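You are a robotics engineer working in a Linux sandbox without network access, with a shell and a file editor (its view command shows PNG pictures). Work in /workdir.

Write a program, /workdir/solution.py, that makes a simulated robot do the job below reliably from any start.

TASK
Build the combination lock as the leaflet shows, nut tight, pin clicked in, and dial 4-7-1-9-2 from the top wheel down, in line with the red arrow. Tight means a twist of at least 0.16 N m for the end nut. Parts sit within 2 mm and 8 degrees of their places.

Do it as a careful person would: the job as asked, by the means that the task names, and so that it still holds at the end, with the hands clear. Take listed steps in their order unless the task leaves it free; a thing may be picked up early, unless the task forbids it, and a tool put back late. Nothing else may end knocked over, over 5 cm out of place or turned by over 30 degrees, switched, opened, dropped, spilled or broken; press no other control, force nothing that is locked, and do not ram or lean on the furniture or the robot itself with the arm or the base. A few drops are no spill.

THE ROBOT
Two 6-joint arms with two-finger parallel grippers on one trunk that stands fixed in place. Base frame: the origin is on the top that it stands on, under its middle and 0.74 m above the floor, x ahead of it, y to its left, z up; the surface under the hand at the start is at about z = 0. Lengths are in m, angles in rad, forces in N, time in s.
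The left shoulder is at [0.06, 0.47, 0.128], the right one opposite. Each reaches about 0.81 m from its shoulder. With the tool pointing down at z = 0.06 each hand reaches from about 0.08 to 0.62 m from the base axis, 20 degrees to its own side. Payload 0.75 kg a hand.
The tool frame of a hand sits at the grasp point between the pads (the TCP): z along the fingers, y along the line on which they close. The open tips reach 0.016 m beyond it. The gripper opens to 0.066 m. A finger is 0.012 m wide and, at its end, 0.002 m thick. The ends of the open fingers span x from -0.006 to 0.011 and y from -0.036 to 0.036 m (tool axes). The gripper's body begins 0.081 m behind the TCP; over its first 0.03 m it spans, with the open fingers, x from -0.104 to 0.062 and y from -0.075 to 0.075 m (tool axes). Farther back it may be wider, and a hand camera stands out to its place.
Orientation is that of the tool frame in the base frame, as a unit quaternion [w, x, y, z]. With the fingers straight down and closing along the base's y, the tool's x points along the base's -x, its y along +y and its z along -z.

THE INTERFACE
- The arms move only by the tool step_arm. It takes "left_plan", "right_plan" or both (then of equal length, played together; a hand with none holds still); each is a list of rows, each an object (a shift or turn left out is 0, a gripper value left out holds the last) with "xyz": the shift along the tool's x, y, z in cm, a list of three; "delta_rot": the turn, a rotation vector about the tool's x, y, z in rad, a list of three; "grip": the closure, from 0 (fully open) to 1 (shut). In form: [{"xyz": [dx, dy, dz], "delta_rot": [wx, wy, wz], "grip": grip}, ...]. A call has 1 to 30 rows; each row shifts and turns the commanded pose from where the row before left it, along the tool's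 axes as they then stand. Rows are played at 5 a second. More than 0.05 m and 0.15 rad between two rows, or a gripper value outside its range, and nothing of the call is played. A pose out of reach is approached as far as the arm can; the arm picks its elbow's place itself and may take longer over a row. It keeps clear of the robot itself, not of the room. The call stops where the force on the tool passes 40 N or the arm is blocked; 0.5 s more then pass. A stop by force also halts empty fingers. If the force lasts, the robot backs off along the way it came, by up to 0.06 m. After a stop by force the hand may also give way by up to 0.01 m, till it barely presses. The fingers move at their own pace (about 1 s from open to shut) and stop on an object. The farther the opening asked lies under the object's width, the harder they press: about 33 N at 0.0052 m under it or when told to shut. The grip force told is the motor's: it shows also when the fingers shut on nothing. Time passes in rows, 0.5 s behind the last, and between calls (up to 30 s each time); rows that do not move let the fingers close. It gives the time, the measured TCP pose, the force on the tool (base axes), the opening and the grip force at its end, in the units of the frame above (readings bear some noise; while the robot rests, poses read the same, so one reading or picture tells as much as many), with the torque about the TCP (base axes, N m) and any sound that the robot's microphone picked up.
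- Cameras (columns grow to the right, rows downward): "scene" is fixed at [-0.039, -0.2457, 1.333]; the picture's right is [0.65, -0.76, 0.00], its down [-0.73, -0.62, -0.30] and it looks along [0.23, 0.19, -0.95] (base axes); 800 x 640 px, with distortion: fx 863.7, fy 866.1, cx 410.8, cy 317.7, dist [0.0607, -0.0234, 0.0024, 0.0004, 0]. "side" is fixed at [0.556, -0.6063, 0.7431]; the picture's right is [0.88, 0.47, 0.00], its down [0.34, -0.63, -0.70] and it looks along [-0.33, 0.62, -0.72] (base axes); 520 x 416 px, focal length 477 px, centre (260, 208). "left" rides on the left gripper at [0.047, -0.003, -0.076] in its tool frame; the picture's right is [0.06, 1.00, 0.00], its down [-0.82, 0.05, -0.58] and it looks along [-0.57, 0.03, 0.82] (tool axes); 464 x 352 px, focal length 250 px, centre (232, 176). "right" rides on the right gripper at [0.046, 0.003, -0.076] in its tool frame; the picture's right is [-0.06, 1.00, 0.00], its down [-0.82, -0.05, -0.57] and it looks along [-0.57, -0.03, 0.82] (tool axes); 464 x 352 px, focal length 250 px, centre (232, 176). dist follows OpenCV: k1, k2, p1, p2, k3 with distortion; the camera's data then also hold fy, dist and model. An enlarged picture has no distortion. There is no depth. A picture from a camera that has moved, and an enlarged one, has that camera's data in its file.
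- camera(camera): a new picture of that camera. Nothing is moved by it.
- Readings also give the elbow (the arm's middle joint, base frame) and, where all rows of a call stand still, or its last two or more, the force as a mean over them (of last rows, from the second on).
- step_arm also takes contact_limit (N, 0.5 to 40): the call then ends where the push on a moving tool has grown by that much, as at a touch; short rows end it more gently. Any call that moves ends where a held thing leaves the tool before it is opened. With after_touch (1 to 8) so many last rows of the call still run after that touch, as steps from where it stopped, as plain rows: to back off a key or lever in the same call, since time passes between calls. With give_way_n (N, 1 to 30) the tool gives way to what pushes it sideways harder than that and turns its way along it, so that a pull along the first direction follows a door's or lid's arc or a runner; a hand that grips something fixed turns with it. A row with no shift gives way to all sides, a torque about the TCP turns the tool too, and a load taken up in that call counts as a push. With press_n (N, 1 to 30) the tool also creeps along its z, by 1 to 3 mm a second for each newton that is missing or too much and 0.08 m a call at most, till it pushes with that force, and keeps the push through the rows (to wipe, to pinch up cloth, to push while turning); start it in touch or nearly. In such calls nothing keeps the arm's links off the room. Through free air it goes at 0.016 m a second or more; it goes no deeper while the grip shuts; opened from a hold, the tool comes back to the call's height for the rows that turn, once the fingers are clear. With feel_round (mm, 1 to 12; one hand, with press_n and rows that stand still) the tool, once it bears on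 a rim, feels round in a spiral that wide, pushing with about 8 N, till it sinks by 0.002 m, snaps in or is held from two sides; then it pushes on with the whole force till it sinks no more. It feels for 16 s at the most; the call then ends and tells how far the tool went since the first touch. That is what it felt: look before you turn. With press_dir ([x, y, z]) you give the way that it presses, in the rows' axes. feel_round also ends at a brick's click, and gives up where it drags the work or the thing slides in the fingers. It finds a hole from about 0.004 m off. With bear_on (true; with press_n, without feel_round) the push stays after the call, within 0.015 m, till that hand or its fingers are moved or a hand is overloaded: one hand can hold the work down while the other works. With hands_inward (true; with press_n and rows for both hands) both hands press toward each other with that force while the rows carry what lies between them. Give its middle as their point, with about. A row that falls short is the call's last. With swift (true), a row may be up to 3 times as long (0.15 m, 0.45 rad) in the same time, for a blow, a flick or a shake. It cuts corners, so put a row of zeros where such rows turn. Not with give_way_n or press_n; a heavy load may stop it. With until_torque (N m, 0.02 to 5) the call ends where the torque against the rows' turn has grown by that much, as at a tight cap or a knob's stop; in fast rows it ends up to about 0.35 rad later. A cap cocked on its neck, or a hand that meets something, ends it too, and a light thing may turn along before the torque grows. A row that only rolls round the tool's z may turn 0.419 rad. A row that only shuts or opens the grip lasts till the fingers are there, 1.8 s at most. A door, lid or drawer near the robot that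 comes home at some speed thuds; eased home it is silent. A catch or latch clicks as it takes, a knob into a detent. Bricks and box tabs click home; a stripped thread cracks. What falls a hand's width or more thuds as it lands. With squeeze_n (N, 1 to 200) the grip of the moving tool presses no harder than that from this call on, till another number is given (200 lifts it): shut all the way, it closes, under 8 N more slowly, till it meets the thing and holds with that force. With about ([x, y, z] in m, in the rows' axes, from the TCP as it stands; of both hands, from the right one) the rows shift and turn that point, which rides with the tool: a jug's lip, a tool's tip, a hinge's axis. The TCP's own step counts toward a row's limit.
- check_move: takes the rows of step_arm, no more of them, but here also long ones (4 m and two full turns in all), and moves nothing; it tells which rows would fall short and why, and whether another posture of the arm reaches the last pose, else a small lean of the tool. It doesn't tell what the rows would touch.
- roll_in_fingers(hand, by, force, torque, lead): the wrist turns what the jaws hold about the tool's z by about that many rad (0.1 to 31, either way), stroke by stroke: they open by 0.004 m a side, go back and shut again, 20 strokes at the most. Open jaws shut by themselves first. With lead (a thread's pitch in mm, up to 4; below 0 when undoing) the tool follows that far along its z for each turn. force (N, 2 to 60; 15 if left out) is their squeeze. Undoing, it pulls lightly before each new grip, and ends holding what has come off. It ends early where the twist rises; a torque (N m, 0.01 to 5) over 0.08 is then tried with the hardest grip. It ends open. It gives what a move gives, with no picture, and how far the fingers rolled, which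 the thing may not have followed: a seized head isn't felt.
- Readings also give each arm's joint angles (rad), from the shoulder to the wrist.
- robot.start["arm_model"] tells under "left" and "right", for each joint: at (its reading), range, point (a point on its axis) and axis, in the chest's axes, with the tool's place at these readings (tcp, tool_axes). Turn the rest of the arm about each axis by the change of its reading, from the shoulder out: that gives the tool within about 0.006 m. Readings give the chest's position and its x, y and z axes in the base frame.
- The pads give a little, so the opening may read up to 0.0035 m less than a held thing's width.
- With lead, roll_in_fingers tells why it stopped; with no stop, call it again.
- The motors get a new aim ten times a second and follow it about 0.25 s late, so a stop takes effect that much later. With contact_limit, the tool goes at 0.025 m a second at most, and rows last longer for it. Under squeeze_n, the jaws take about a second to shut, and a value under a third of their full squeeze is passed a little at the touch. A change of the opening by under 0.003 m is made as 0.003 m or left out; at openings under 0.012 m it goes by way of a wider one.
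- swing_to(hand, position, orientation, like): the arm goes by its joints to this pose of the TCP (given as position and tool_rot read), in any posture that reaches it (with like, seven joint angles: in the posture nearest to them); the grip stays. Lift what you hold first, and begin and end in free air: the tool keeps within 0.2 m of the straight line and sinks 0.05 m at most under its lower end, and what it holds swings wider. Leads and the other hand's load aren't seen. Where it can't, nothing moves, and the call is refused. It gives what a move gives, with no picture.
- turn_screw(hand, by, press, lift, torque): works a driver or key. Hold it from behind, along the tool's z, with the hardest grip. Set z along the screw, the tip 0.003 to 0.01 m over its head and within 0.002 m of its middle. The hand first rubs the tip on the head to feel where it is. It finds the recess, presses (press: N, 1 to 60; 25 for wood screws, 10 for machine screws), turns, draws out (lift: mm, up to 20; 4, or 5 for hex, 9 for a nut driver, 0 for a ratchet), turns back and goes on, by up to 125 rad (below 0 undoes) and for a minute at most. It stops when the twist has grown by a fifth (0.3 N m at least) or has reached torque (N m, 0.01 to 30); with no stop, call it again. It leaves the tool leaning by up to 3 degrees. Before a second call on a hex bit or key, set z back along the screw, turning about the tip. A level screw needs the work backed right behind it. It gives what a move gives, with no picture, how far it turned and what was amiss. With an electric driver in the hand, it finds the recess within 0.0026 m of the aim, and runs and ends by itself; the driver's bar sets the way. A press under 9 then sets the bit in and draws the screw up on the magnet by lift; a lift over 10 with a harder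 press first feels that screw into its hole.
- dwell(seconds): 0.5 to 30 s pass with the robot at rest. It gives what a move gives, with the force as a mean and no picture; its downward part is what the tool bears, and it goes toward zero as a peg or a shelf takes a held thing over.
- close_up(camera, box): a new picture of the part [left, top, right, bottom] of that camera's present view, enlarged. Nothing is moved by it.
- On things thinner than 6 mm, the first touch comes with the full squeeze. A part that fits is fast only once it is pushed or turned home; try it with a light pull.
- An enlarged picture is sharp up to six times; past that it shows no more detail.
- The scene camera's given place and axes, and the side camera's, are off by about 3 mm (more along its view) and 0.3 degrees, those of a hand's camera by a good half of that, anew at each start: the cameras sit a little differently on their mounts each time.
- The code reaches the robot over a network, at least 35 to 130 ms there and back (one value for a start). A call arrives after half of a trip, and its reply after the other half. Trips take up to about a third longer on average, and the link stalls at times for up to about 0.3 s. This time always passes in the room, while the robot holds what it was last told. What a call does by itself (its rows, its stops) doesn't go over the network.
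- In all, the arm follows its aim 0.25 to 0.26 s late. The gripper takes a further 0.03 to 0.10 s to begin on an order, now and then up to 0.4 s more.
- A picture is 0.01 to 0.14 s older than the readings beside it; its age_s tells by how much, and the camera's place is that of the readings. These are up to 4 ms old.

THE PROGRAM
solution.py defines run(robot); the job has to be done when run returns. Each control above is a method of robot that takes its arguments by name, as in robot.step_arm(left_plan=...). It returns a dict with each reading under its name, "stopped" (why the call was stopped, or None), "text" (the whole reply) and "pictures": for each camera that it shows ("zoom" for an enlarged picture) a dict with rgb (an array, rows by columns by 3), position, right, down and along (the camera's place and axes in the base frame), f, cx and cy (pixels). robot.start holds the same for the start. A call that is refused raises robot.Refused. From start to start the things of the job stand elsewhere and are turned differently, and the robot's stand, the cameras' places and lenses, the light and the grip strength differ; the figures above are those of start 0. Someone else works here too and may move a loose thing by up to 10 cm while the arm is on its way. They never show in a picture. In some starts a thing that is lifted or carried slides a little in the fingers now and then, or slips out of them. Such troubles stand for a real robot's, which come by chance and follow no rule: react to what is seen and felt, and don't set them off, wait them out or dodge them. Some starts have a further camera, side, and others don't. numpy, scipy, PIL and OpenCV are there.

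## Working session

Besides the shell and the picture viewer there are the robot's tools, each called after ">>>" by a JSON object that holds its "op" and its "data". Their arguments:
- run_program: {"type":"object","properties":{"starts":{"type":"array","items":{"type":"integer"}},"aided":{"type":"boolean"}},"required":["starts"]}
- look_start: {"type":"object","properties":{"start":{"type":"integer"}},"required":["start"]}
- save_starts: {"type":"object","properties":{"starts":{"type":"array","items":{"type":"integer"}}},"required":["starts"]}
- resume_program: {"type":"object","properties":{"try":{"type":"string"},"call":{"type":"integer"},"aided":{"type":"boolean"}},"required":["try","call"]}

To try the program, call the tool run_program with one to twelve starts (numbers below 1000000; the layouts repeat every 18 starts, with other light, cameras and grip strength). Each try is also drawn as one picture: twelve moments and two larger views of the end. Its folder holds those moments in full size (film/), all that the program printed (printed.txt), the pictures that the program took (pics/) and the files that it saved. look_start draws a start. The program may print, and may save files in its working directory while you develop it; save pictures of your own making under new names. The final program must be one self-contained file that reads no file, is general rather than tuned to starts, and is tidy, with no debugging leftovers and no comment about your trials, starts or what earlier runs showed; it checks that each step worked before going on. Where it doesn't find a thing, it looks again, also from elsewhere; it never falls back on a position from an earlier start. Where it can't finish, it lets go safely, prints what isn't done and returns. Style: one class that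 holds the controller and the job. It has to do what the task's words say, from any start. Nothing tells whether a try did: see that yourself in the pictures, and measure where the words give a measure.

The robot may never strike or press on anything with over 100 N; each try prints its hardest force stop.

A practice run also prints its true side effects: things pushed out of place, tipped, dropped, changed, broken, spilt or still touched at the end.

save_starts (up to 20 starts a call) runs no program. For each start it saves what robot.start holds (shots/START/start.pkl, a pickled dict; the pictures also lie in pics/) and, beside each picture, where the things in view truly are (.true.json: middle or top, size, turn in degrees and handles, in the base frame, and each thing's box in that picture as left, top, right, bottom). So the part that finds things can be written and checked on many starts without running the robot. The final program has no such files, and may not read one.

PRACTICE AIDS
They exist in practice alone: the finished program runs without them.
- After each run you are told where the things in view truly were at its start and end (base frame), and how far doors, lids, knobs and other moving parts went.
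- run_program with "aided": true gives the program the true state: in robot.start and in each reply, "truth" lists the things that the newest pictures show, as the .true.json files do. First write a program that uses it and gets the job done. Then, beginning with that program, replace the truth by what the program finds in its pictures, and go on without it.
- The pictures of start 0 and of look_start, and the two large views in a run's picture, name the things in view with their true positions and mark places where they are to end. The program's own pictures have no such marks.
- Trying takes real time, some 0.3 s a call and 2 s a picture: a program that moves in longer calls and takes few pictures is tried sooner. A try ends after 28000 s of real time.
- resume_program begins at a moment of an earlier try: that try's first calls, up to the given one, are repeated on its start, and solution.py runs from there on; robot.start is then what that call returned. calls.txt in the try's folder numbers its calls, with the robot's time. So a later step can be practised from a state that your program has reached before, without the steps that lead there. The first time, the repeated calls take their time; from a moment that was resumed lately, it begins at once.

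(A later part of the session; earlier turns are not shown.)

```bash
cd /workdir && sed -n 820,1167p src/40_class.py
```

```text
                self.steer(arm, beside)
        self.steer(arm, over, 0.01)
        return angle if self.pass_rim(arm, angle, SPINDLE_TOP, depth) else None

    def thread_on(self, arm):
        """Puts the held ring on the spindle and carries it down to its seat; tells whether it let go of it there."""
        kind, seat = STACK[self.count], SEATS[self.count]
        angle, rim = self.enter(arm, 7), FLATS_TOP if kind == "hub" else seat + 9
        if angle is None or kind != "collar" and not self.pass_rim(arm, angle, rim, 7):
            return False
        here = self.tool(arm)
        goal = lift(here, seat * MM - (here @ arm.held.frame)[2, 3])
        for twist in (0, 0.02, -0.02, 0):
            if self.lower(arm, goal, 0.008) < 3 * MM:
                break
            self.rise(arm, 4 * MM)
            goal = self.aim_at_lock(arm, angle + twist, seat)
            if goal is None:
                return False
        self.let_go(arm, 0.0)
        self.back_out(arm)
        return True

    def grip_nut(self, arm):
        """Shuts the fingers round the spindle; tells whether it is the nut that they have."""
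        self.grip(arm, 0)
        return -3.5 < arm.gap - PARTS["nut"].width < 0.7

    def ease_round(self, arm, angle):
        """Rolls clockwise by angle in short steps; tells whether it went without the twist rising."""
        torques, count = [0.11], int(angle / 0.18) + 1
        for _ in range(count):
            if not self.roll(arm, angle / count, 0.06) or arm.torque > np.median(torques) + 0.12:
                return False
            torques.append(arm.torque)
        return True

    def run_nut(self, arm, angle, gently=False):
        """Turns the nut clockwise by angle, stroke by stroke; tells whether it ran freely."""
        self.straddle(arm)
        start, end = self.roll_room(arm, NUT_TIPS[0])[::int(np.sign(angle))]
        left, free, limit = angle / (end - start), True, 0.13 if angle > 0 else 0.4
        for _ in range(int(left) + 5):
            if left > 0.02 and free and self.surround(arm, start, *NUT_TIPS):
                if self.grip_nut(arm):
                    stroke = min(left, 1) * (end - start)
                    free = self.ease_round(arm, stroke) if gently else self.roll(arm, stroke, 0.3, until_torque=limit)
                    left -= 1
                self.grip(arm, PARTS["nut"].opening)
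        return free

    def tighten(self, arm):
        """Twists the seated nut in small steps, well past tight; gives the torque beyond the wrist's own."""
        self.straddle(arm)
        if not self.surround(arm, -0.4, *NUT_TIPS, PAD_X):
            return 0.0
        idle, torques = [], [0.0] * 5
        for _ in range(7):
            self.roll(arm, 0.02)
            idle.append(arm.torque)
        if self.grip_nut(arm):
            while len(torques) < 28 and np.mean(torques[-3:]) < TIGHT_AIM and self.roll(arm, 0.015):
                torques.append(arm.torque - np.mean(idle[2:]))
        self.grip(arm, PARTS["nut"].opening)
        return max(np.mean(torques[-3:]), np.convolve(torques, np.ones(5) / 5).max())

    def screw_on(self, arm):
        """Starts the held nut, runs it down, slowly at last, and tightens it; tells whether it is tight."""
        height = self.on_axis(arm, arm.held.frame, SPINDLE_TOP - 2.5)
        if height is not None:
            self.lower(arm, lift(self.tool(arm), -4 * MM))
        elif self.enter(arm, 5.5) is None:
            return False
        brisk = 2 * np.pi * ((THREAD_TOP - 0.4 if height is None else height - 1) - SEATS[self.count]) / THREAD_PITCH
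        start = self.twist(arm)
        if brisk > 6 and np.linalg.norm(arm.held.frame[:2, 3]) < 2.5 * MM:
            self.roll_to(arm, self.roll_room(arm, NUT_TIPS[0])[1], 0.1, until_torque=0.13)
        brisk -= self.twist(arm) - start
        self.let_go(arm, 0.0)
        free, borne = brisk < 0.5 or self.run_nut(arm, brisk), []
        for _ in range(10):
            free = free and self.run_nut(arm, 4.5, gently=True)
            if not self.seated(self.sight_mounted(arm)):
                if not free:
                    self.run_nut(arm, -np.pi)
                return False
            if not free:
                borne.append(self.tighten(arm))
                if max(borne) > TIGHT * (1.35 if len(borne) < 3 else 1.15):
                    return True
            free = True
        return False

    def press_home(self, arm, floor):
        """Pushes down harder and harder till the pin clicks or the tips near floor (mm); tells whether it clicked."""
        goal, sag = self.tool(arm), arm.sag
        for _ in range(25):
            clicked = "snap" in arm.heard or "click" in arm.heard
            if clicked or arm.force[2] > 34 or (self.tool(arm) @ FINGERTIPS)[2, 3] < floor * MM:
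                break
            self.steer(arm, lift(goal, -self.miss(arm, goal)[2] - 4 * MM), 0.004)
        for share in (0.5, 0.5, 0):
            arm.sag = sag + share * (arm.sag - sag)
            self.steer(arm, lift(goal, -self.miss(arm, goal)[2]))
        return clicked

    def push_in(self, arm):
        """Sets the held pin into the spindle and pushes it home, if need be with the palm; tells whether it clicked."""
        if self.on_axis(arm, arm.held.frame, SPINDLE_TOP - 8) is None:
            arm.heard = ""
            if self.enter(arm, 9) is None:
                return False
        here = self.tool(arm)
        goal = lift(here, SEATS[-1] * MM - (here @ arm.held.frame)[2, 3])
        self.lower(arm, goal, 0.006)
        self.settle(arm, goal, 1.5 * MM, 2)
        clicked = self.holds(arm) and self.press_home(arm, SPINDLE_TOP + 3)
        deep = self.holds(arm) and self.miss(arm, goal)[2] > -8 * MM
        self.grip(arm, WIDE)
        arm.held = None
        if deep and not clicked:
            self.straddle(arm)
            if self.surround(arm, 0.0, 66, 76):
                self.lower(arm, self.straddle_pose(arm, SEATS[1]), 0.006)
                clicked = self.press_home(arm, SEATS[1])
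        self.rise(arm, 0.025)
        return clicked

    def mount(self, arm):
        """Brings the held part to its place; tells whether it is seen there."""
        kind = STACK[self.count]
        for _ in range(3):
            done = self.holds(arm) and {"nut": self.screw_on, "pin": self.push_in}.get(kind, self.thread_on)(arm)
            if self.holds(arm):
                if kind != "pin":
                    return False
                continue
            if arm.held is not None:
                self.let_go(arm, 0.0)
                self.back_out(arm)
            height = self.sight_mounted(arm)
            if self.seated(height) and (done if kind in ("nut", "pin") else kind != "wheel" or self.runs_free(arm)):
                return True
            if height is not None:
                arm = self.arm_for_lock()
                self.retake(arm, height)
            if arm.held is None or kind not in ("nut", "pin"):
                return False
        return False

    def empty_hands(self):
        for arm in self.arms:
            if self.holds(arm) and (arm.held.kind != "nut"
                                    or self.on_axis(arm, arm.held.frame, SPINDLE_TOP - 3) is None):
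                self.back_out(arm)
                self.lay_down(arm)
            if arm.held is not None:
                self.let_go(arm, 0.0)

    def add_part(self):
        """Gets the next part to its place; after a setback it looks afresh at where everything is."""
        kind = STACK[self.count]
        for arm in self.arms:
            arm.tried, arm.put_backs = [], 0
        for _ in range(10):
            arm = self.fetch(kind) if any(part.kind == kind for part in self.loose) else self.arm_for_lock()
            if arm is not None and self.mount(arm):
                return
            self.empty_hands()
            self.survey()
        raise RuntimeError("the %s does not get to its place" % kind)

    # ------------------------------------------------------------ dialling

    def read_wheels(self, arm, wheels, views):
        """The counterclockwise turns that wheels still need, from that many views at least; None where in doubt."""
        scores, turns = [], [None]
        for yaw, lean in ((-0.2, -0.4), (-0.8, -0.4), (0.4, -0.4), (-0.5, -0.25), (-1.2, -0.4), (0.1, -0.6)):
            if self.visit_lock(arm, yaw, lean, 0.035, 0.145):
                view = self.look(arm, carry(arm.lock, [0, 0, 0.07]), 0.048)
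                lock = self.sight_lock(arm, view, more=1)
                lock = arm.lock if lock is None else lock
                if self.count == len(STACK):
                    lock = fit_shape([view], stack_shape, lock, STACK_PLAY, widths=(8, 6, 4, 3, 2, 2)).frame
                scores.append([wheel_scores(view, lock @ upright([0, 0, SEATS[2 * wheel + 1] * MM], DIALLED[wheel]))
                               for wheel in wheels])
                turns = [best_turn(wheel) for wheel in zip(*scores)]
            if len(scores) >= views and None not in turns:
                return -np.array(turns)
        return None

    def runs_free(self, arm):
        """Whether the wheel just put on can be dialled from where it stands."""
        wheel = self.count // 2
        turns = self.read_wheels(arm, [wheel], 1)
        return turns is None or abs(turns[0]) < 0.1 or abs(DIALLED[wheel] - turns[0] - FREE_RUNNING[wheel]) < 0.24

    def turn_wheel(self, arm, wheel, angle, ease):
        """Turns a wheel clockwise by angle; with ease it lifts it a little, which frees a wheel that binds."""
        seat = SEATS[2 * wheel + 1]
        self.straddle(arm)
        angle = np.clip(angle, -1, 1)
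        twist, tips = -angle / 2, (seat - 1.5, seat + 2.5)
        if wheel == 0:  # the palm meets the pin before the tips are all the way down
            self.surround(arm, twist, seat + 10, seat + 22)
            lowest = seat + 2 + self.lower(arm, self.straddle_pose(arm, seat + 2, twist), 0.005) / MM
            tips = (lowest - 3, lowest + 0.9)
        if self.surround(arm, twist, *tips):
            self.grip(arm, 0)
            end, level = self.twist(arm) + angle, self.tool(arm)[2, 3]
            for _ in range(5 * ease):
                if self.tool(arm)[2, 3] < level + 0.6 * MM:
                    self.play(arm, [lift(arm.aim, 1.5 * MM)])
            self.roll_to(arm, end, 0.06, until_torque=0.15)
            self.grip(arm, WIDE)

    def dial(self):
        """Sets the wheels from the top one down and reads them; a wheel that its neighbour took along is set again."""
        arm, tries = self.arm_for_lock(), np.zeros(len(CODE), int)
        for _ in range(20):
            turns = self.read_wheels(arm, range(len(CODE)), 2)
            if turns is None:
                raise RuntimeError("the wheels cannot be read")
            limits = np.interp(tries, [0, 4], [DIAL_AIM, DIAL_LIMIT])
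            if abs(turns[0]) > limits[0]:  # the pads hold the two lowest wheels together
                turns[1] -= turns[0]
            wrong = np.flatnonzero(abs(turns) > limits)
            if not len(wrong):
                return
            for wheel in wrong[:1] if tries.any() else wrong[::-1]:
                self.turn_wheel(arm, wheel, -turns[wheel] + 0.02 * np.sign(turns[wheel]), tries[wheel] > 1)
                tries[wheel] += 1
        raise RuntimeError("the wheels do not get to the code")

    # ------------------------------------------------------------ finding things

    def tiles(self, camera, count):
        """A fixed camera's whole picture, and count by count enlarged ones that cover it."""
        whole, share = make_view(self.robot.camera(camera=camera)["pictures"][camera]), 4 / (3 * count)
        corners = whole.size * list(itertools.product(np.linspace(0, 1 - share, count), repeat=2))
        boxes = [np.r_[corner, corner + share * whole.size].round().tolist() for corner in corners]
        return whole, [make_view(self.robot.close_up(camera=camera, box=box)["pictures"]["zoom"]) for box in boxes]

    def outlooks(self):
        """Pictures of the table: by the fixed cameras, with the arms parked in two ways, then by the hands.

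        Each is a whole view, closer views, and coarse copies of those as they were at first, if there are any."""
        for swing, camera, count in ((0.45, "scene", 4), (0.45, "side", 3), (1.1, "scene", 4)):
            if camera in self.robot.start["pictures"]:
                for arm in self.arms:
                    self.park(arm, swing)
                whole, views = self.tiles(camera, count)
                earlier = self.first_views.get((swing, camera))
                self.first_views[swing, camera] = earlier or [coarse(view) for view in views]
                yield whole, views, earlier
                views.clear()
        for arm in self.arms if self.lock is not None else []:
            spots = [np.array([x, y * np.sign(arm.chain.shoulder[1]), 0])
                     for x in np.arange(0.08, 0.5, 0.12) for y in np.arange(0.02, 0.45, 0.12)]
            for spot in sorted(spots, key=lambda spot: np.linalg.norm(spot - self.lock[:3, 3])):
                if any(part.kind == STACK[self.count] for part in self.loose):
                    return
                heading = bearing(arm.chain, spot)
                above = spot + [-0.02 * np.cos(heading), -0.02 * np.sin(heading), 0.18]
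                self.make_room(arm)
                if self.travel(arm, tool_pose(above, heading, -0.1)):
                    view = self.look(arm, spot, 0.09)
                    yield view, [view], None

    def behind_leaflet(self, spot):
        if self.leaflet is None:
            return False
        ahead, aside, _ = carry(invert(self.leaflet), spot)
        return ahead > 0 and abs(aside) < 0.21

    def is_clear(self, spot, margin=0.012):
        """Whether nothing that is known stands at a spot of the table."""
        taken = [(self.lock, 0.028 + margin), (self.stand, 0.023 + margin)]
        taken += [(part.frame, 0.022) for part in self.loose]
        return not self.behind_leaflet(spot) and all(np.linalg.norm(spot[:2] - frame[:2, 3]) > room
                                                     for frame, room in taken if frame is not None)

    def seek_stray(self, views, earlier):
        """Looks for a fallen part of the next kind if one is missing."""
        kind = STACK[self.count]
        if sum(part.kind == kind for part in self.loose) < STACK[self.count:].count(kind):
            for view, arm in itertools.product(views, self.arms):
                joints = [arm.read[:3, 3], carry(arm.read, arm.chain.wrist), arm.elbow, arm.chain.shoulder]
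                hide(view, [joint + side * axis for joint in joints for axis in np.eye(3) for side in (-0.12, 0.12)])
            frame = find_stray(views, earlier, kind, lambda spot: self.is_clear(spot, 0))
            self.loose += [] if frame is None else [make_part(kind, frame, stray=True)]

    def survey(self):
        """Finds the lock, the leaflet and the parts still to be mounted; while one is missing it looks on."""
        self.loose = []
        for whole, views, earlier in self.outlooks():
            table = table_colour(whole)
            for view in views:
                view.table = table
            if self.lock is None:
                self.lock = self.arms[0].lock = self.arms[1].lock = find_lock(views)
                if self.lock is None:
                    continue
            if self.leaflet is None:
                self.leaflet = find_leaflet(whole, views)
            for view in views:
                hide(view, carry(self.lock, np.vstack([circle(19, 20), circle(19, self.lock_top())])[:, :3]))
            missing = list(STACK[self.count:])
            for part in self.loose:
                missing.remove(part.kind)
            stand = find_stand(views, self.behind_leaflet) if "pin" in missing else None
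            if stand is not None:
                self.stand = stand
                self.loose.append(make_part("pin", lift(stand, PIN_REST * MM)))
            self.loose += find_rings(views, missing, self.is_clear)
            if earlier is not None:
                self.seek_stray(views, earlier)
            if len(self.loose) == len(STACK) - self.count and self.leaflet is not None:
                return
        if self.lock is None:
            raise RuntimeError("the lock is nowhere to be seen")

    # ------------------------------------------------------------ the job

    def work(self):
        try:
            self.survey()
            for arm in self.arms:
                self.sight_fingers(arm)
            while self.count < len(STACK):
                self.add_part()
                self.count += 1
            self.dial()
        except (RuntimeError, self.robot.Refused) as trouble:
            print("Not done: %s; left to do: %s." % (trouble, ", ".join(STACK[self.count:] + ["dialling"])))
        self.withdraw()

    def withdraw(self):
        try:
            self.empty_hands()
            for arm in self.arms:
                self.park(arm)
        except (RuntimeError, self.robot.Refused) as trouble:
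            print("The hands are not parked: %s." % trouble)


def run(robot):
    LockBuilder(robot).work()
```

```bash
cd /workdir && ls -d */ | head -30; d=$(find . -maxdepth 3 -type d -name '058_start239'); echo $d; ls $d; wc $d/printed.txt; cut -c1-220 $d/printed.txt | head -150
```

```text
pics/
runs/
shots/
src/
src_backup1/
src_backup2/
src_backup3/
src_backup4/
src_backup5/
src_backup6/
src_backup7/
src_backup8/
start0/
v/
./runs/058_start239
calls.txt
d001_c563_stray.jpg
d002_c563_part.jpg
d003_c610_stray.jpg
d004_c610_part.jpg
d005_c614_stray.jpg
d006_c614_part.jpg
d007_c662_stray.jpg
d008_c662_part.jpg
d009_c911_lock.jpg
d010_c914_lock.jpg
d011_c914_seat.jpg
film
film.png
leads.npy
log.txt
pics
printed.txt
solution.py
survey_c1001.jpg
survey_c1018.jpg
survey_c1035.jpg
survey_c559.jpg
survey_c606.jpg
survey_c656.jpg
survey_c906.jpg
survey_c933.jpg
survey_c950.jpg
survey_c967.jpg
survey_c984.jpg
tiles_c1001_scene.pkl
tiles_c1018_scene.pkl
tiles_c1035_scene.pkl
tiles_c549_scene.pkl
tiles_c559_side.pkl
tiles_c596_scene.pkl
tiles_c606_side.pkl
tiles_c646_scene.pkl
tiles_c656_side.pkl
tiles_c697_scene.pkl
tiles_c707_side.pkl
tiles_c728_scene.pkl
tiles_c933_scene.pkl
tiles_c950_scene.pkl
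tiles_c967_scene.pkl
tiles_c984_scene.pkl
 11  59 464 ./runs/058_start239/printed.txt
Traceback (most recent call last):
  File "solution.py", line 2231, in run
    job.survey(); job.add_part(); print("done", STACK[job.count]); job.count += 1; job.withdraw()
                  ~~~~~~~~~~~~^^
  File "solution.py", line 2083, in g
    try: r = f(self, *a, **k)
             ~^^^^^^^^^^^^^^^
  File "solution.py", line 1847, in add_part
    raise RuntimeError("the %s does not get to its place" % kind)
RuntimeError: the hub does not get to its place
```

```bash
cd /workdir && wc runs/058_start239/log.txt; cut -c1-200 runs/058_start239/log.txt | head -170
```

```text
  322  6275 34333 runs/058_start239/log.txt
 645.2 c528  survey
 645.2 c528   park left 0.4500
 646.5 c530    travel -> True z 242.4 miss [ 0.8  0.3  3.1  0.1 -1.3 -0.6] sag [  2  -8 -12  -7   6   7] F [-4.6  0.  -4.3] gap 42.2
 646.5 c530   park right 0.4500
 647.7 c532    travel -> True z 242.7 miss [-3.  -1.4  2.8 -1.4 -0.3 -0.1] sag [ -1  -2 -13   7   1  -6] F [-3.4  0.  -4.5] gap 45.9
 647.7 c549   tiles -> (namespace(frame=array([[ 0.1 , -0.94,  0.32, -0.31],
       scene
 647.7 c549   park left 0.4500
 647.7 c549   park right 0.4500
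 647.7 c559   tiles -> (namespace(frame=array([[-0.71, -0.55,  0.44, -0.3 ],
       side
 647.7 c559  survey -> None lock [120.5 20.0 0.0] leaflet [297.3 44.8 0.0] pin[113.3 -237.1 6.0] collar[191.6 122.8 0.0] wheel[193.9 49.8 0.0] nut[-97.0 71.6 0.0] hub[67.6 99.9 9.3]
 647.7 c559  add_part
 647.7 c559   fetch hub
 647.7 c559    best_grasp -> None 
 647.7 c559    best_grasp -> cost 11.61 left [67.6 99.9 9.3] lean 0.78
 647.7 c559    pick left hub False
 647.7 c559     hover left hub False
 665.0 c562      travel -> True z 48.7 miss [-0.2  0.4  0.6  0.1  0.3 -0.1] sag [  2 -14 -10  -3   3   1] F [ 0.9 -0.6  2.9] gap 50.3
 665.0 c562     hover -> cost 11.61 
 665.0 c563      sight_stray -> True d001 waist [ 59.88 100.64   8.18] axis [ 0. -0. -1.] tilt 180 sup [0.71 0.75 0.75 0.76 0.57 0.75 0.59 0.72]
 665.0 c563     sight_part -> True sup 0.71/157 0.75/151 0.75/151 0.76/149 0.57/190 0.75/151 0.59/190 0.72/157 d002 res [ 0.16 -0.22 -0.27 -0.04  0.04  0.08] [59.9 100.6 9.2] yaw 88.7
 668.5 c564     steer -> True z 29.5 miss [-1.7 -0.2  0.7 -0.1  0.2  0.1] sag [  2 -15 -11   0   2   0] F [ 0.8 -0.6  3.2] gap 42.2
 668.5 c564     settle left [51.6 103.6 14.2] 0.0012
 669.3 c565      steer -> True z 28.3 miss [-0.4 -1.   1.3 -0.  -0.2 -0.3] sag [  2 -15 -11  -2   0   0] F [ 0.5  2.8 -1.3] gap 42.2
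 669.3 c565     settle -> True 
 669.3 c565     lower left [51.6 103.6 13.6] 0.0090 0.0110
 670.4 c566      steer -> True z 19.4 miss [ 0.3 -0.7 -0.1 -0.3 -0.3 -0.3] sag [  2 -14 -11  -4   0   0] F [1.9 3.7 3.2] gap 42.2
 671.4 c567      steer -> True z 14.1 miss [ 1.2  1.5 -0.4 -0.1 -0.5  0.2] sag [  2 -13  -8  -7   1   4] F [ 0.2 -0.5  4.6] gap 42.2
 671.4 c567     lower -> 0.0004 
 672.9 c568     grip -> None gap 28.2 z 13.5
 674.3 c569     steer -> True z 52.6 miss [ 0.4  0.6 -1.1  0.3 -0.2  0.2] sag [  2 -12  -9  -5   3   3] F [-0.6  0.1 -5.5] gap 28.2
 674.3 c569    pick -> True 
 674.3 c569    lay_down left
 676.8 c571     travel -> True z 42.1 miss [ 0.1  0.6  1.3  0.1  0.  -0.3] sag [  2 -16  -8  -4   2  -1] F [ 1.3 -3.1  3.8] gap 28.2
 676.8 c571     lower left [51.7 103.7 13.5]
 678.0 c572      steer -> True z 30.4 miss [-0.6 -0.2 -0.3  0.   0.2 -0.3] sag [  2 -15  -7  -4   0  -2] F [-0.6 -1.2  3.8] gap 28.2
 679.0 c573      steer -> True z 17.6 miss [-0.2  0.5  0.8  0.   0.1 -0.3] sag [  2 -19  -4  -5  -2  -4] F [-0.9 -1.2  2.5] gap 28.2
 679.9 c574      steer -> True z 13.7 miss [-0.1  0.8 -0.2 -0.   0.1 -0.3] sag [  2 -21  -1  -6  -5  -4] F [-0.3  0.4  3.7] gap 28.2
 679.9 c574     lower -> 0.0002 
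 679.9 c574     let_go left 0.0350
 681.7 c575      grip -> None gap 42.2 z 13.6
 683.1 c576      steer -> True z 52.4 miss [ 0.8 -0.5 -0.8  0.  -0.3  0.5] sag [  2 -18  -4  -5  -1   0] F [ 0.6  0.3 -5.7] gap 42.2
 683.1 c576    lay_down -> True 
 683.1 c576    best_grasp -> None 
 683.1 c576   empty_hands
 683.1 c576   survey
 683.1 c576    park left 0.4500
 692.7 c579     travel -> True z 246.9 miss [ 3.1  0.2 -1.4 -0.7  0.6  0.1] sag [  1  -2 -12   0   1  -2] F [-0.3  0.  -4.9] gap 42.2
 692.7 c579    park right 0.4500
 692.7 c596    tiles -> (namespace(frame=array([[ 0.1 , -0.94,  0.32, -0.31],
       scene
 692.7 c596    park left 0.4500
 692.7 c596    park right 0.4500
 692.7 c606    tiles -> (namespace(frame=array([[-0.71, -0.55,  0.44, -0.3 ],
       side
 692.7 c606   survey -> None lock [120.5 20.0 0.0] leaflet [297.3 44.8 0.0] pin[113.3 -237.1 6.0] collar[191.6 122.8 0.0] wheel[193.9 49.8 0.0] nut[-97.0 71.6 0.0] hub[71.1 95.3 0.0]
 692.7 c606   fetch hub
 692.7 c606    best_grasp -> cost 0.52 left [71.1 95.3 0.0] lean 0.17
 692.7 c606    pick left hub True
 692.7 c606     hover left hub True
 703.7 c608      travel -> True z 48.0 miss [ 0.5 -2.6  6.1 -1.2  0.1 -0.1] sag [ -1 -13 -12   0  -4  -5] F [0.6 1.3 1.8] gap 36.0
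 703.7 c608     hover -> cost 0.52 
 703.7 c610      sight_stray -> True d003 waist [59.97 98.78  9.52] axis [ 0. -0. -1.] tilt 180 sup [0.71 0.72 0.71 0.71 0.64 0.71 0.4  0.41]
 703.7 c610     sight_part -> True sup 0.71/156 0.72/156 0.71/156 0.71/156 0.64/154 0.71/156 0.40/144 0.41/190 d004 res [ 0.16 -0.22 -0.27 -0.04  0.04  0.08] [60.0 98.8 10.5] yaw 92.8
 703.7 c610     hover left hub True
 703.7 c610    pick -> False 
 703.7 c610    fetch hub
 703.7 c610     best_grasp -> None 
 703.7 c610     best_grasp -> cost 11.72 left [60.0 98.8 10.5] lean 0.78
 703.7 c610     pick left hub False
 703.7 c610      hover left hub False
 718.7 c613       travel -> True z 51.9 miss [ 2.2  1.8 -1.3  0.2 -0.5  0.2] sag [ -2 -11  -7  -5   1   0] F [-0.6 -1.5  4.2] gap 50.3
 718.7 c613      hover -> cost 11.72 
 718.7 c614       sight_stray -> True d005 waist [60.08 99.35  8.23] axis [ 0. -0. -1.] tilt 180 sup [0.76 0.76 0.76 0.73 0.73 0.76 0.56 0.76]
 718.7 c614      sight_part -> True sup 0.76/144 0.76/144 0.76/144 0.73/157 0.73/157 0.76/144 0.56/186 0.76/144 d006 res [ 0.16 -0.22 -0.27 -0.04  0.04  0.08] [60.1 99.4 9.2] yaw 56.4
 722.3 c615      steer -> True z 30.0 miss [-0.1 -0.3  0.2  0.3 -0.   0.2] sag [ -2 -10  -9  -2   2  -3] F [-0.6 -0.9  3.5] gap 42.2
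 722.3 c615      settle left [53.3 105.0 14.3] 0.0012
 722.3 c615      settle -> True 
 722.3 c615      lower left [53.3 105.0 13.7] 0.0090 0.0110
 723.3 c616       steer -> True z 19.8 miss [-0.1 -0.7  1.2 -0.3  0.1  0.2] sag [ -2 -12  -9  -2   2  -2] F [1.7 3.1 3.7] gap 42.2
 724.3 c617       steer -> True z 12.9 miss [ 0.5  0.6  0.8 -0.4  0.2  0.3] sag [ -2 -13  -9   0   4   1] F [1.3 3.9 3.6] gap 42.2
 724.3 c617      lower -> -0.0008 
 725.5 c618      grip -> None gap 28.2 z 12.9
 726.8 c619      steer -> True z 53.9 miss [ 0.9  1.  -3.   0.1 -0.2  0.2] sag [-2 -9 -7 -6  3  8] F [-0.2  0.4 -6.2] gap 28.2
 726.8 c619     pick -> True 
 726.8 c619     lay_down left
 729.4 c621      travel -> True z 42.5 miss [-0.3  0.8  0.5  0.1 -0.2 -0.1] sag [ -2 -10  -7  -5   5   6] F [-1.9 -0.3  3.7] gap 28.2
 729.4 c621      lower left [53.4 105.0 12.9]
 730.6 c622       steer -> True z 30.4 miss [-0.6 -0.5  0.1  0.1 -0.2 -0.1] sag [-2 -9 -8 -3  4  2] F [-0.9  0.4  4.2] gap 28.2
 731.8 c623       steer -> True z 17.4 miss [-0.4 -0.7  1.1 -0.7 -0.  -0.3] sag [ -2 -12  -7  -4   2   2] F [1.3 4.6 3.3] gap 28.2
 732.6 c624       steer -> True z 12.8 miss [-0.1  0.1  0.1 -0.  -0.3 -0.2] sag [ -2 -13  -6  -8   1   2] F [-1.7 -1.   4.1] gap 28.2
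 732.6 c624      lower -> -0.0001 
 732.6 c624      let_go left 0.0350
 734.0 c625       grip -> None gap 42.2 z 13.1
 735.4 c626       steer -> True z 50.8 miss [ 0.7  1.4  0.4 -0.2  0.2  0.4] sag [ -2 -13  -6  -4   3   4] F [-0.2 -0.2 -5.8] gap 42.2
 735.4 c626     lay_down -> True 
 735.4 c626     best_grasp -> None 
 735.4 c626   empty_hands
 735.4 c626   survey
 735.4 c626    park left 0.4500
 745.8 c629     travel -> True z 246.1 miss [ 1.9  1.  -0.6 -0.3 -0.  -0.2] sag [-8 -7 -8  0  1 -3] F [ 1.1 -0.6 -4.1] gap 42.2
 745.8 c629    park right 0.4500
 745.8 c646    tiles -> (namespace(frame=array([[ 0.1 , -0.94,  0.32, -0.31],
       scene
 745.8 c646    park left 0.4500
 745.8 c646    park right 0.4500
 745.8 c656    tiles -> (namespace(frame=array([[-0.71, -0.55,  0.44, -0.3 ],
       side
 745.8 c656   survey -> None lock [120.5 20.0 0.0] leaflet [297.3 44.8 0.0] pin[113.3 -237.1 6.0] collar[191.6 122.8 0.0] wheel[193.9 49.8 0.0] nut[-97.0 71.6 0.0] hub[67.8 98.4 9.9]
 745.8 c656   fetch hub
 745.8 c656    best_grasp -> None 
 745.8 c656    best_grasp -> cost 14.95 right [67.8 98.4 9.9] lean 0.78
 745.8 c656    pick right hub False
 745.8 c656     hover right hub False
 745.8 c656      travel -> False z 242.7 miss [-175.   655.1 -188.3   58.3  -11.8 -144. ] sag [ -1  -2 -13   7   1  -6] F [-3.4  0.  -4.5] gap 45.9
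 745.8 c657          check_move: right hand would fall short: row 22, 23 (row 22: the arm would meet the robot's body; short by 0.017 m and 0.0 rad; another posture of the arm reaches the last pose)
 745.8 c658          check_move: right hand would fall short: row 26, 27 (row 26: the arm would meet the robot's body; short by 0.022 m and 0.0 rad; another posture of the arm reaches the last pose)
 745.8 c658      travel -> False z 242.7 miss [-177.2  655.  -188.8   25.1    0.1 -132.5] sag [ -1  -2 -13   7   1  -6] F [-3.4  0.  -4.5] gap 45.9
 762.4 c661      travel -> True z 45.1 miss [-0.8  1.8  7.9  0.7 -0.4 -0.5] sag [  3 -12 -16   2  -1   5] F [0.  1.7 2.4] gap 49.6
 762.4 c661     hover -> cost 21.65 
 762.4 c662      sight_stray -> True d007 waist [67.6  99.26  9.33] axis [ 0.  0. -1.] tilt 180 sup [0.83 0.82 0.84 0.82 0.63 0.82 0.82 0.83]
 762.4 c662     sight_part -> True sup 0.83/153 0.82/152 0.84/152 0.82/152 0.63/186 0.82/152 0.82/152 0.83/153 d008 res [-0.03  0.13 -0.11  0.11  0.03  0.02] [67.6 99.3 10.3] yaw -137.2
 766.1 c663     steer -> True z 31.3 miss [ 0.3  1.7  3.2  1.2 -0.9 -0.1] sag [  3 -15 -16   2  -2   5] F [ -1.5 -10.1   2.2] gap 41.8
 766.1 c663     settle right [72.4 96.5 18.5] 0.0012
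 767.0 c664      steer -> True z 30.7 miss [ 0.2 -0.   0.5  0.9 -0.9  0.4] sag [  3 -15 -16   2  -1   5] F [ 2.4 14.  -2. ] gap 41.8
 767.0 c664     settle -> True 
 767.0 c664     lower right [72.4 96.5 17.9] 0.0090 0.0110
 768.1 c665      steer -> True z 25.4 miss [-1.  -2.7 -3.7 -0.7 -0.5  0.1] sag [  3 -15 -11   2  -2   3] F [0.8 4.  1.2] gap 41.8
 769.0 c666      steer -> True z 15.8 miss [ 0.9 -0.1  2.   0.4 -1.1  0.3] sag [  3 -17 -12   0   0   3] F [-0.1  1.1  2.5] gap 41.8
 769.0 c666     lower -> -0.0020 
 770.5 c667     grip -> None gap 28.6 z 15.4
 771.9 c668     steer -> True z 48.1 miss [-0.7  1.3  5.4  0.4  0.2  0.1] sag [  3 -20 -15   2   2   3] F [ 0.3  1.3 -5.2] gap 28.6
 772.7 c669     steer -> True z 53.7 miss [-0.7 -1.1 -0.3  0.2  0.1  0.1] sag [  3 -22 -10   4   0   3] F [-0.4 -1.7 -4.5] gap 28.6
 772.7 c669    pick -> True 
 772.7 c669    lay_down right
 787.2 c672     travel -> True z 81.3 miss [-1.1 -1.1 -4.3 -0.4  0.6  0.2] sag [  4 -10 -11   4   2   0] F [1.2 0.9 3.7] gap 28.6
 787.2 c672     lower right [84.9 -87.7 46.9]
 788.4 c673      steer -> True z 67.2 miss [-0.7 -0.6  2.  -0.1 -0.3 -0.1] sag [  4 -14  -8   5   2   2] F [-3.7 -4.8  2.8] gap 28.6
 789.6 c674      steer -> True z 55.0 miss [ 0.2  0.1  0.2 -0.4 -0.6 -0.4] sag [  4 -16  -8   5   1   6] F [ 0.6 -1.3  3.3] gap 28.6
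 790.6 c675      steer -> True z 46.3 miss [-0.6 -0.3  0.6  0.1 -0.3  0.1] sag [  4 -16  -8   4   2   6] F [-0.5 -1.8  3.2] gap 28.6
 790.6 c675     lower -> -0.0006 
 790.6 c675     let_go right 0.0350
 791.6 c676      grip -> None gap 41.5 z 45.9
 793.0 c677      steer -> True z 84.6 miss [-0.1 -0.5 -0.7  0.5 -0.3  0.1] sag [  4 -14  -7   4   3   1] F [-0.2 -0.2 -4.4] gap 41.5
 793.0 c677    lay_down -> True 
 793.0 c677    best_grasp -> None 
 793.0 c677   empty_hands
 793.0 c677   survey
 793.0 c677    park left 0.4500
 793.0 c677    park right 0.4500
 801.4 c680     travel -> True z 247.2 miss [ 3.1 -0.3 -1.7  0.1  0.5  0.1] sag [  9  -2 -12   1   2   6] F [ 0.1  0.7 -4.9] gap 41.5
 801.4 c697    tiles -> (namespace(frame=array([[ 0.1 , -0.94,  0.32, -0.31],
       scene
 801.4 c697    park left 0.4500
 801.4 c697    park right 0.4500
 801.4 c707    tiles -> (namespace(frame=array([[-0.71, -0.55,  0.44, -0.3 ],
       side
 801.4 c707    park left 1.1000
 808.8 c709     travel -> True z 247.6 miss [ 0.2  1.1 -2.1 -0.6  0.3 -0.5] sag [ -9   2  -8   2   1 -11] F [2.7 3.5 2.9] gap 42.2
 808.8 c709    park right 1.1000
 811.2 c711     travel -> True z 248.0 miss [-0.2 -1.9 -2.5  0.7  0.1  0. ] sag [  0   8 -12   5   2  -3] F [0.8 0.6 1.4] gap 41.5
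 811.2 c728    tiles -> (namespace(frame=array([[ 0.1 , -0.94,  0.32, -0.31],
       scene
 822.4 c731    travel -> True z 186.6 miss [-2.2  0.3  9.1 -1.2 -0.4  0. ] sag [ -3 -15  -9  -2   1  -4] F [ 0.8 -1.6  2.9] gap 42.2
 824.4 c734    travel -> True z 194.7 miss [-1.6 -0.4  1.  -0.5  0.2 -0. ] sag [ -2 -21  -3   3  -6  -3] F [-2.6  8.6 -3.4] gap 42.2
 826.7 c737    travel -> True z 199.6 miss [ 1.2 -5.2 -4.   0.8 -0.   0.4] sag [ -3   2 -15   0  -5   2] F [ 1.9 -6.4  3.3] gap 42.2
 828.6 c740    travel -> True z 189.6 miss [ 0.6  3.5  6.  -0.5 -0.1 -0.3] sag [ -9 -13 -13   4   3 -11] F [-3.6  5.  -1.9] gap 42.2
 831.0 c743    travel -> True z 192.1 miss [ 1.1  0.9  3.6 -0.3 -0.6  0.8] sag [ -9 -21  -9   0  -3   0] F [-6.7  9.7 -3.9] gap 42.2
 833.1 c746    travel -> True z 197.7 miss [-4.3 -0.3 -2.1  0.3  0.1 -0.5] sag [ -2 -25   1  -1  -5   2] F [ 6.1 -8.5  2. ] gap 42.2
```

```bash
cd /workdir && cat x6.py x10.py case.py; cat x8.py; grep -n -i "stop" runs/058_start239/calls.txt | cut -c1-260 | head -20; sed -n 725,745p runs/058_start239/calls.txt | cut -c1-240
```

```text
# development only: resumes with a fallen part on the table and rights it
import glob, json
def load_png(png):
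    d = json.load(open(png[:-4] + ".json")); d["rgb"] = cv2.imread(png)[..., ::-1].copy(); return make_view(d)
def first_tiles(run):
    fs = sorted(glob.glob("/workdir/runs/%s/pics/*.png" % run), key=lambda f: int(os.path.basename(f).split("_")[0]))
    i = [i for i, f in enumerate(fs) if f.endswith("_scene.png") and not os.path.basename(f).startswith("000") and all("zoom" in g for g in fs[i + 1:i + 17])][0]
    return [load_png(f) for f in fs[i + 1:i + 17]]
def odd(job):
    things = job.robot.camera(camera="scene").get("truth", [])
    s = " ".join("%s %s tilt %s;" % (t["name"], t["centre"], t["tilt"]) for t in things if t["name"] in KINDS
                 and np.linalg.norm(np.array(t["centre"][:2]) - job.lock[:2, 3]) > 0.014 and (t["tilt"] > 5 or t["foot_top_z"][0] > 0.007))
    log("ODD", s); print(NOW.calls, "ODD", s)
    return [np.array(t["centre"]) for t in things if KINDS.get(t["name"]) == STACK[job.count] and t["tilt"] > 5]
def _stray(job, r, arm, part, reach):
    v = FITS[-1][0]; NOW.n += 1
    cv2.imwrite("d%03d_c%03d_stray.jpg" % (NOW.n, NOW.calls), draw(v, [(PARTS[part.kind].shape, part.frame)]))
    return "d%03d waist %s axis %s tilt %.0f sup %s" % (NOW.n, waist(part.kind, part.frame) * 1e3, part.frame[:3, 2], np.degrees(np.arccos(part.frame[2, 2])), np.array([f[2].support for f in FITS]))
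trace("sight_stray", _stray, True)
def resume(robot, run, state, step=1):
    job = load_state(robot, glob.glob("/workdir/runs/%s/state_%02d_*.pkl" % (run, state))[0]); job.count += step
    if not hasattr(job, "first_views"): job.first_views = {(0.45, "scene"): first_tiles(run)}
    job.robot.start = {"pictures": {c: 1 for c in ("scene", "side") if glob.glob("/workdir/runs/%s/pics/*_%s.png" % (run, c))}}
    reply = job.robot.dwell(seconds=0.5)
    for arm in job.arms: job.note(arm, reply)
    for p in job.loose: p.stray = getattr(p, "stray", False)
    return job
def which(robot):
    def when(c):
        n = int(glob.glob("/workdir/runs/%s/state_%02d_*.pkl" % c[:2])[0].split("_c")[-1][:-4])
        return [float(l.split()[1]) for l in open("/workdir/runs/%s/calls.txt" % c[0]) if l.split()[0] == str(n)][0]
    return min(CASES, key=lambda c: abs(when(c) - robot.start["time"]))
def run(robot):
    job = resume(robot, *which(robot))
    try:
        for _ in range(6):
            job.survey(); bad = odd(job)
            strays = [p for p in job.loose if p.stray or any(np.linalg.norm(p.frame[:2, 3] - b[:2]) < 0.02 for b in bad)]
            if not strays: break
            if STACK[job.count] == "pin":
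                job.add_part(); print("pin done"); job.count += 1; break
            plans = [p for p in (job.plan_grasp(a, strays[0], False) for a in job.arms) if p is not None]
            log("STRAY", waist(strays[0].kind, strays[0].frame), strays[0].frame[:3, 2], [(p.arm.name, p.cost) for p in plans])
            plan = min(plans, key=lambda p: p.cost)
            job.make_room(plan.arm)
            print("pass", job.pick(plan.arm, plan.part, False) and job.lay_down(plan.arm))
            job.empty_hands()
        job.withdraw()
    except Exception: log(traceback.format_exc()); print(traceback.format_exc()[-600:])
def run(robot):
    job = resume(robot, *which(robot))
    job.first_views = {k: [coarse(altered(v, rgb=None)) if v.size[0] > 300 else v for v in vs] for k, vs in job.first_views.items()}
    for arm in job.arms: arm.aim = arm.read; arm.parked = None
    reply = job.robot.dwell(seconds=0.5)
    for arm in job.arms: job.robot.swing_to(hand=arm.name, position=reply[arm.name + "_position"], orientation=reply[arm.name + "_tool_rot"])
    try:
        job.survey(); job.add_part(); print("done", STACK[job.count]); job.count += 1; job.withdraw()
        print([(t["name"], t["tilt"]) for t in job.robot.camera(camera="scene")["truth"] if t["name"] in ("end nut", "locking pin")])
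    except Exception: log(traceback.format_exc()); print(traceback.format_exc()[-600:])
CASES = [("057_start239", 7)]
# development only: the fingers are opened during some carries, to test the recovery
RNG = Record(g=None); NOW.inject = False; DONE = set(); SHARE = 0.2; WHICH = ("hub", "wheel", "collar", "nut", "pin")
_play2 = LockBuilder.play
def play2(self, arm, frames, opening=None, **o):
    if NOW.inject and self.holds(arm) and len(frames) > 4:
        NOW.inject = False
        k = int(RNG.g.integers(1, min(len(frames), 28) - 1))
        log("INJECT", arm.held.kind, "row", k, "of", len(frames))
        frames = frames[:k + 2]
        rows = plan_rows(arm.aim, frames); rows[k]["grip"] = 1 - (arm.gap + 14) / 66
        self.note(arm, self.robot.step_arm(**{arm.name + "_plan": rows}))
        arm.aim = frames[-1]; arm.parked = None
        self.note(arm, self.robot.step_arm(**{arm.name + "_plan": [{"grip": 1}]}))
        log("INJECT at", short(self.tool(arm)))
        return False
    return _play2(self, arm, frames, opening, **o)
LockBuilder.play = play2
_enter = LockBuilder.enter
def enter2(self, arm, depth):
    if self.count not in DONE and STACK[self.count] in WHICH:
        DONE.add(self.count); NOW.inject = RNG.g.random() < SHARE * (3 if self.count > 9 else 1)
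    return _enter(self, arm, depth)
LockBuilder.enter = enter2
_survey = LockBuilder.survey
def survey2(self):
    try: _survey(self)
    finally:
        things = self.robot.camera(camera="scene").get("truth", [])
        log("ODD", *["%s %s tilt %s z %s;" % (t["name"], t["centre"], t["tilt"], t["foot_top_z"]) for t in things if t["name"] in KINDS
                     and np.linalg.norm(np.array(t["centre"][:2]) - self.lock[:2, 3]) > 0.014 and (t["tilt"] > 5 or t["foot_top_z"][0] > 0.007)])
LockBuilder.survey = survey2
_side = side_up
def side_up(view, part, frame):
    r = _side(view, part, frame)
    if part.kind == "nut": log("SIDE nut %.2f %.2f z %.1f -> %.1f" % (FITS[-2][2].support, FITS[-1][2].support, frame[2, 2], r[2, 2]))
    return r
def _stray(job, r, arm, part, reach):
    v = FITS[-1][0]; NOW.n += 1
    cv2.imwrite("d%03d_c%03d_stray.jpg" % (NOW.n, NOW.calls), draw(v, [(PARTS[part.kind].shape, part.frame)]))
    return "d%03d waist %s axis %s tilt %.0f sup %s" % (NOW.n, waist(part.kind, part.frame) * 1e3, part.frame[:3, 2], np.degrees(np.arccos(np.clip(part.frame[2, 2], -1, 1))), np.array([f[2].support for f in FITS]))
trace("sight_stray", _stray, True)
def run(robot):
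    RNG.g = np.random.default_rng(int(abs(robot.start["left_position"][0]) * 1e4 + abs(robot.start["left_contact_force"][0]) * 10))
    job = LockBuilder(Spy(robot))
    try: job.work()
    except Exception: log(traceback.format_exc()); print(traceback.format_exc()[-300:])
725 696.5 s close_up
726 696.6 s close_up
727 696.6 s close_up
728 696.7 s close_up
729 696.8 s close_up
730 696.9 s close_up
731 696.9 s close_up
732 697.0 s close_up
733 698.3 s check_move
734 703.7 s step_arm
735 703.7 s close_up
736 703.9 s close_up
737 707.1 s check_move
738 713.7 s step_arm
739 718.7 s step_arm
740 718.7 s close_up
741 722.3 s step_arm
742 723.3 s step_arm
743 724.3 s step_arm
744 725.5 s step_arm
745 726.8 s step_arm
```

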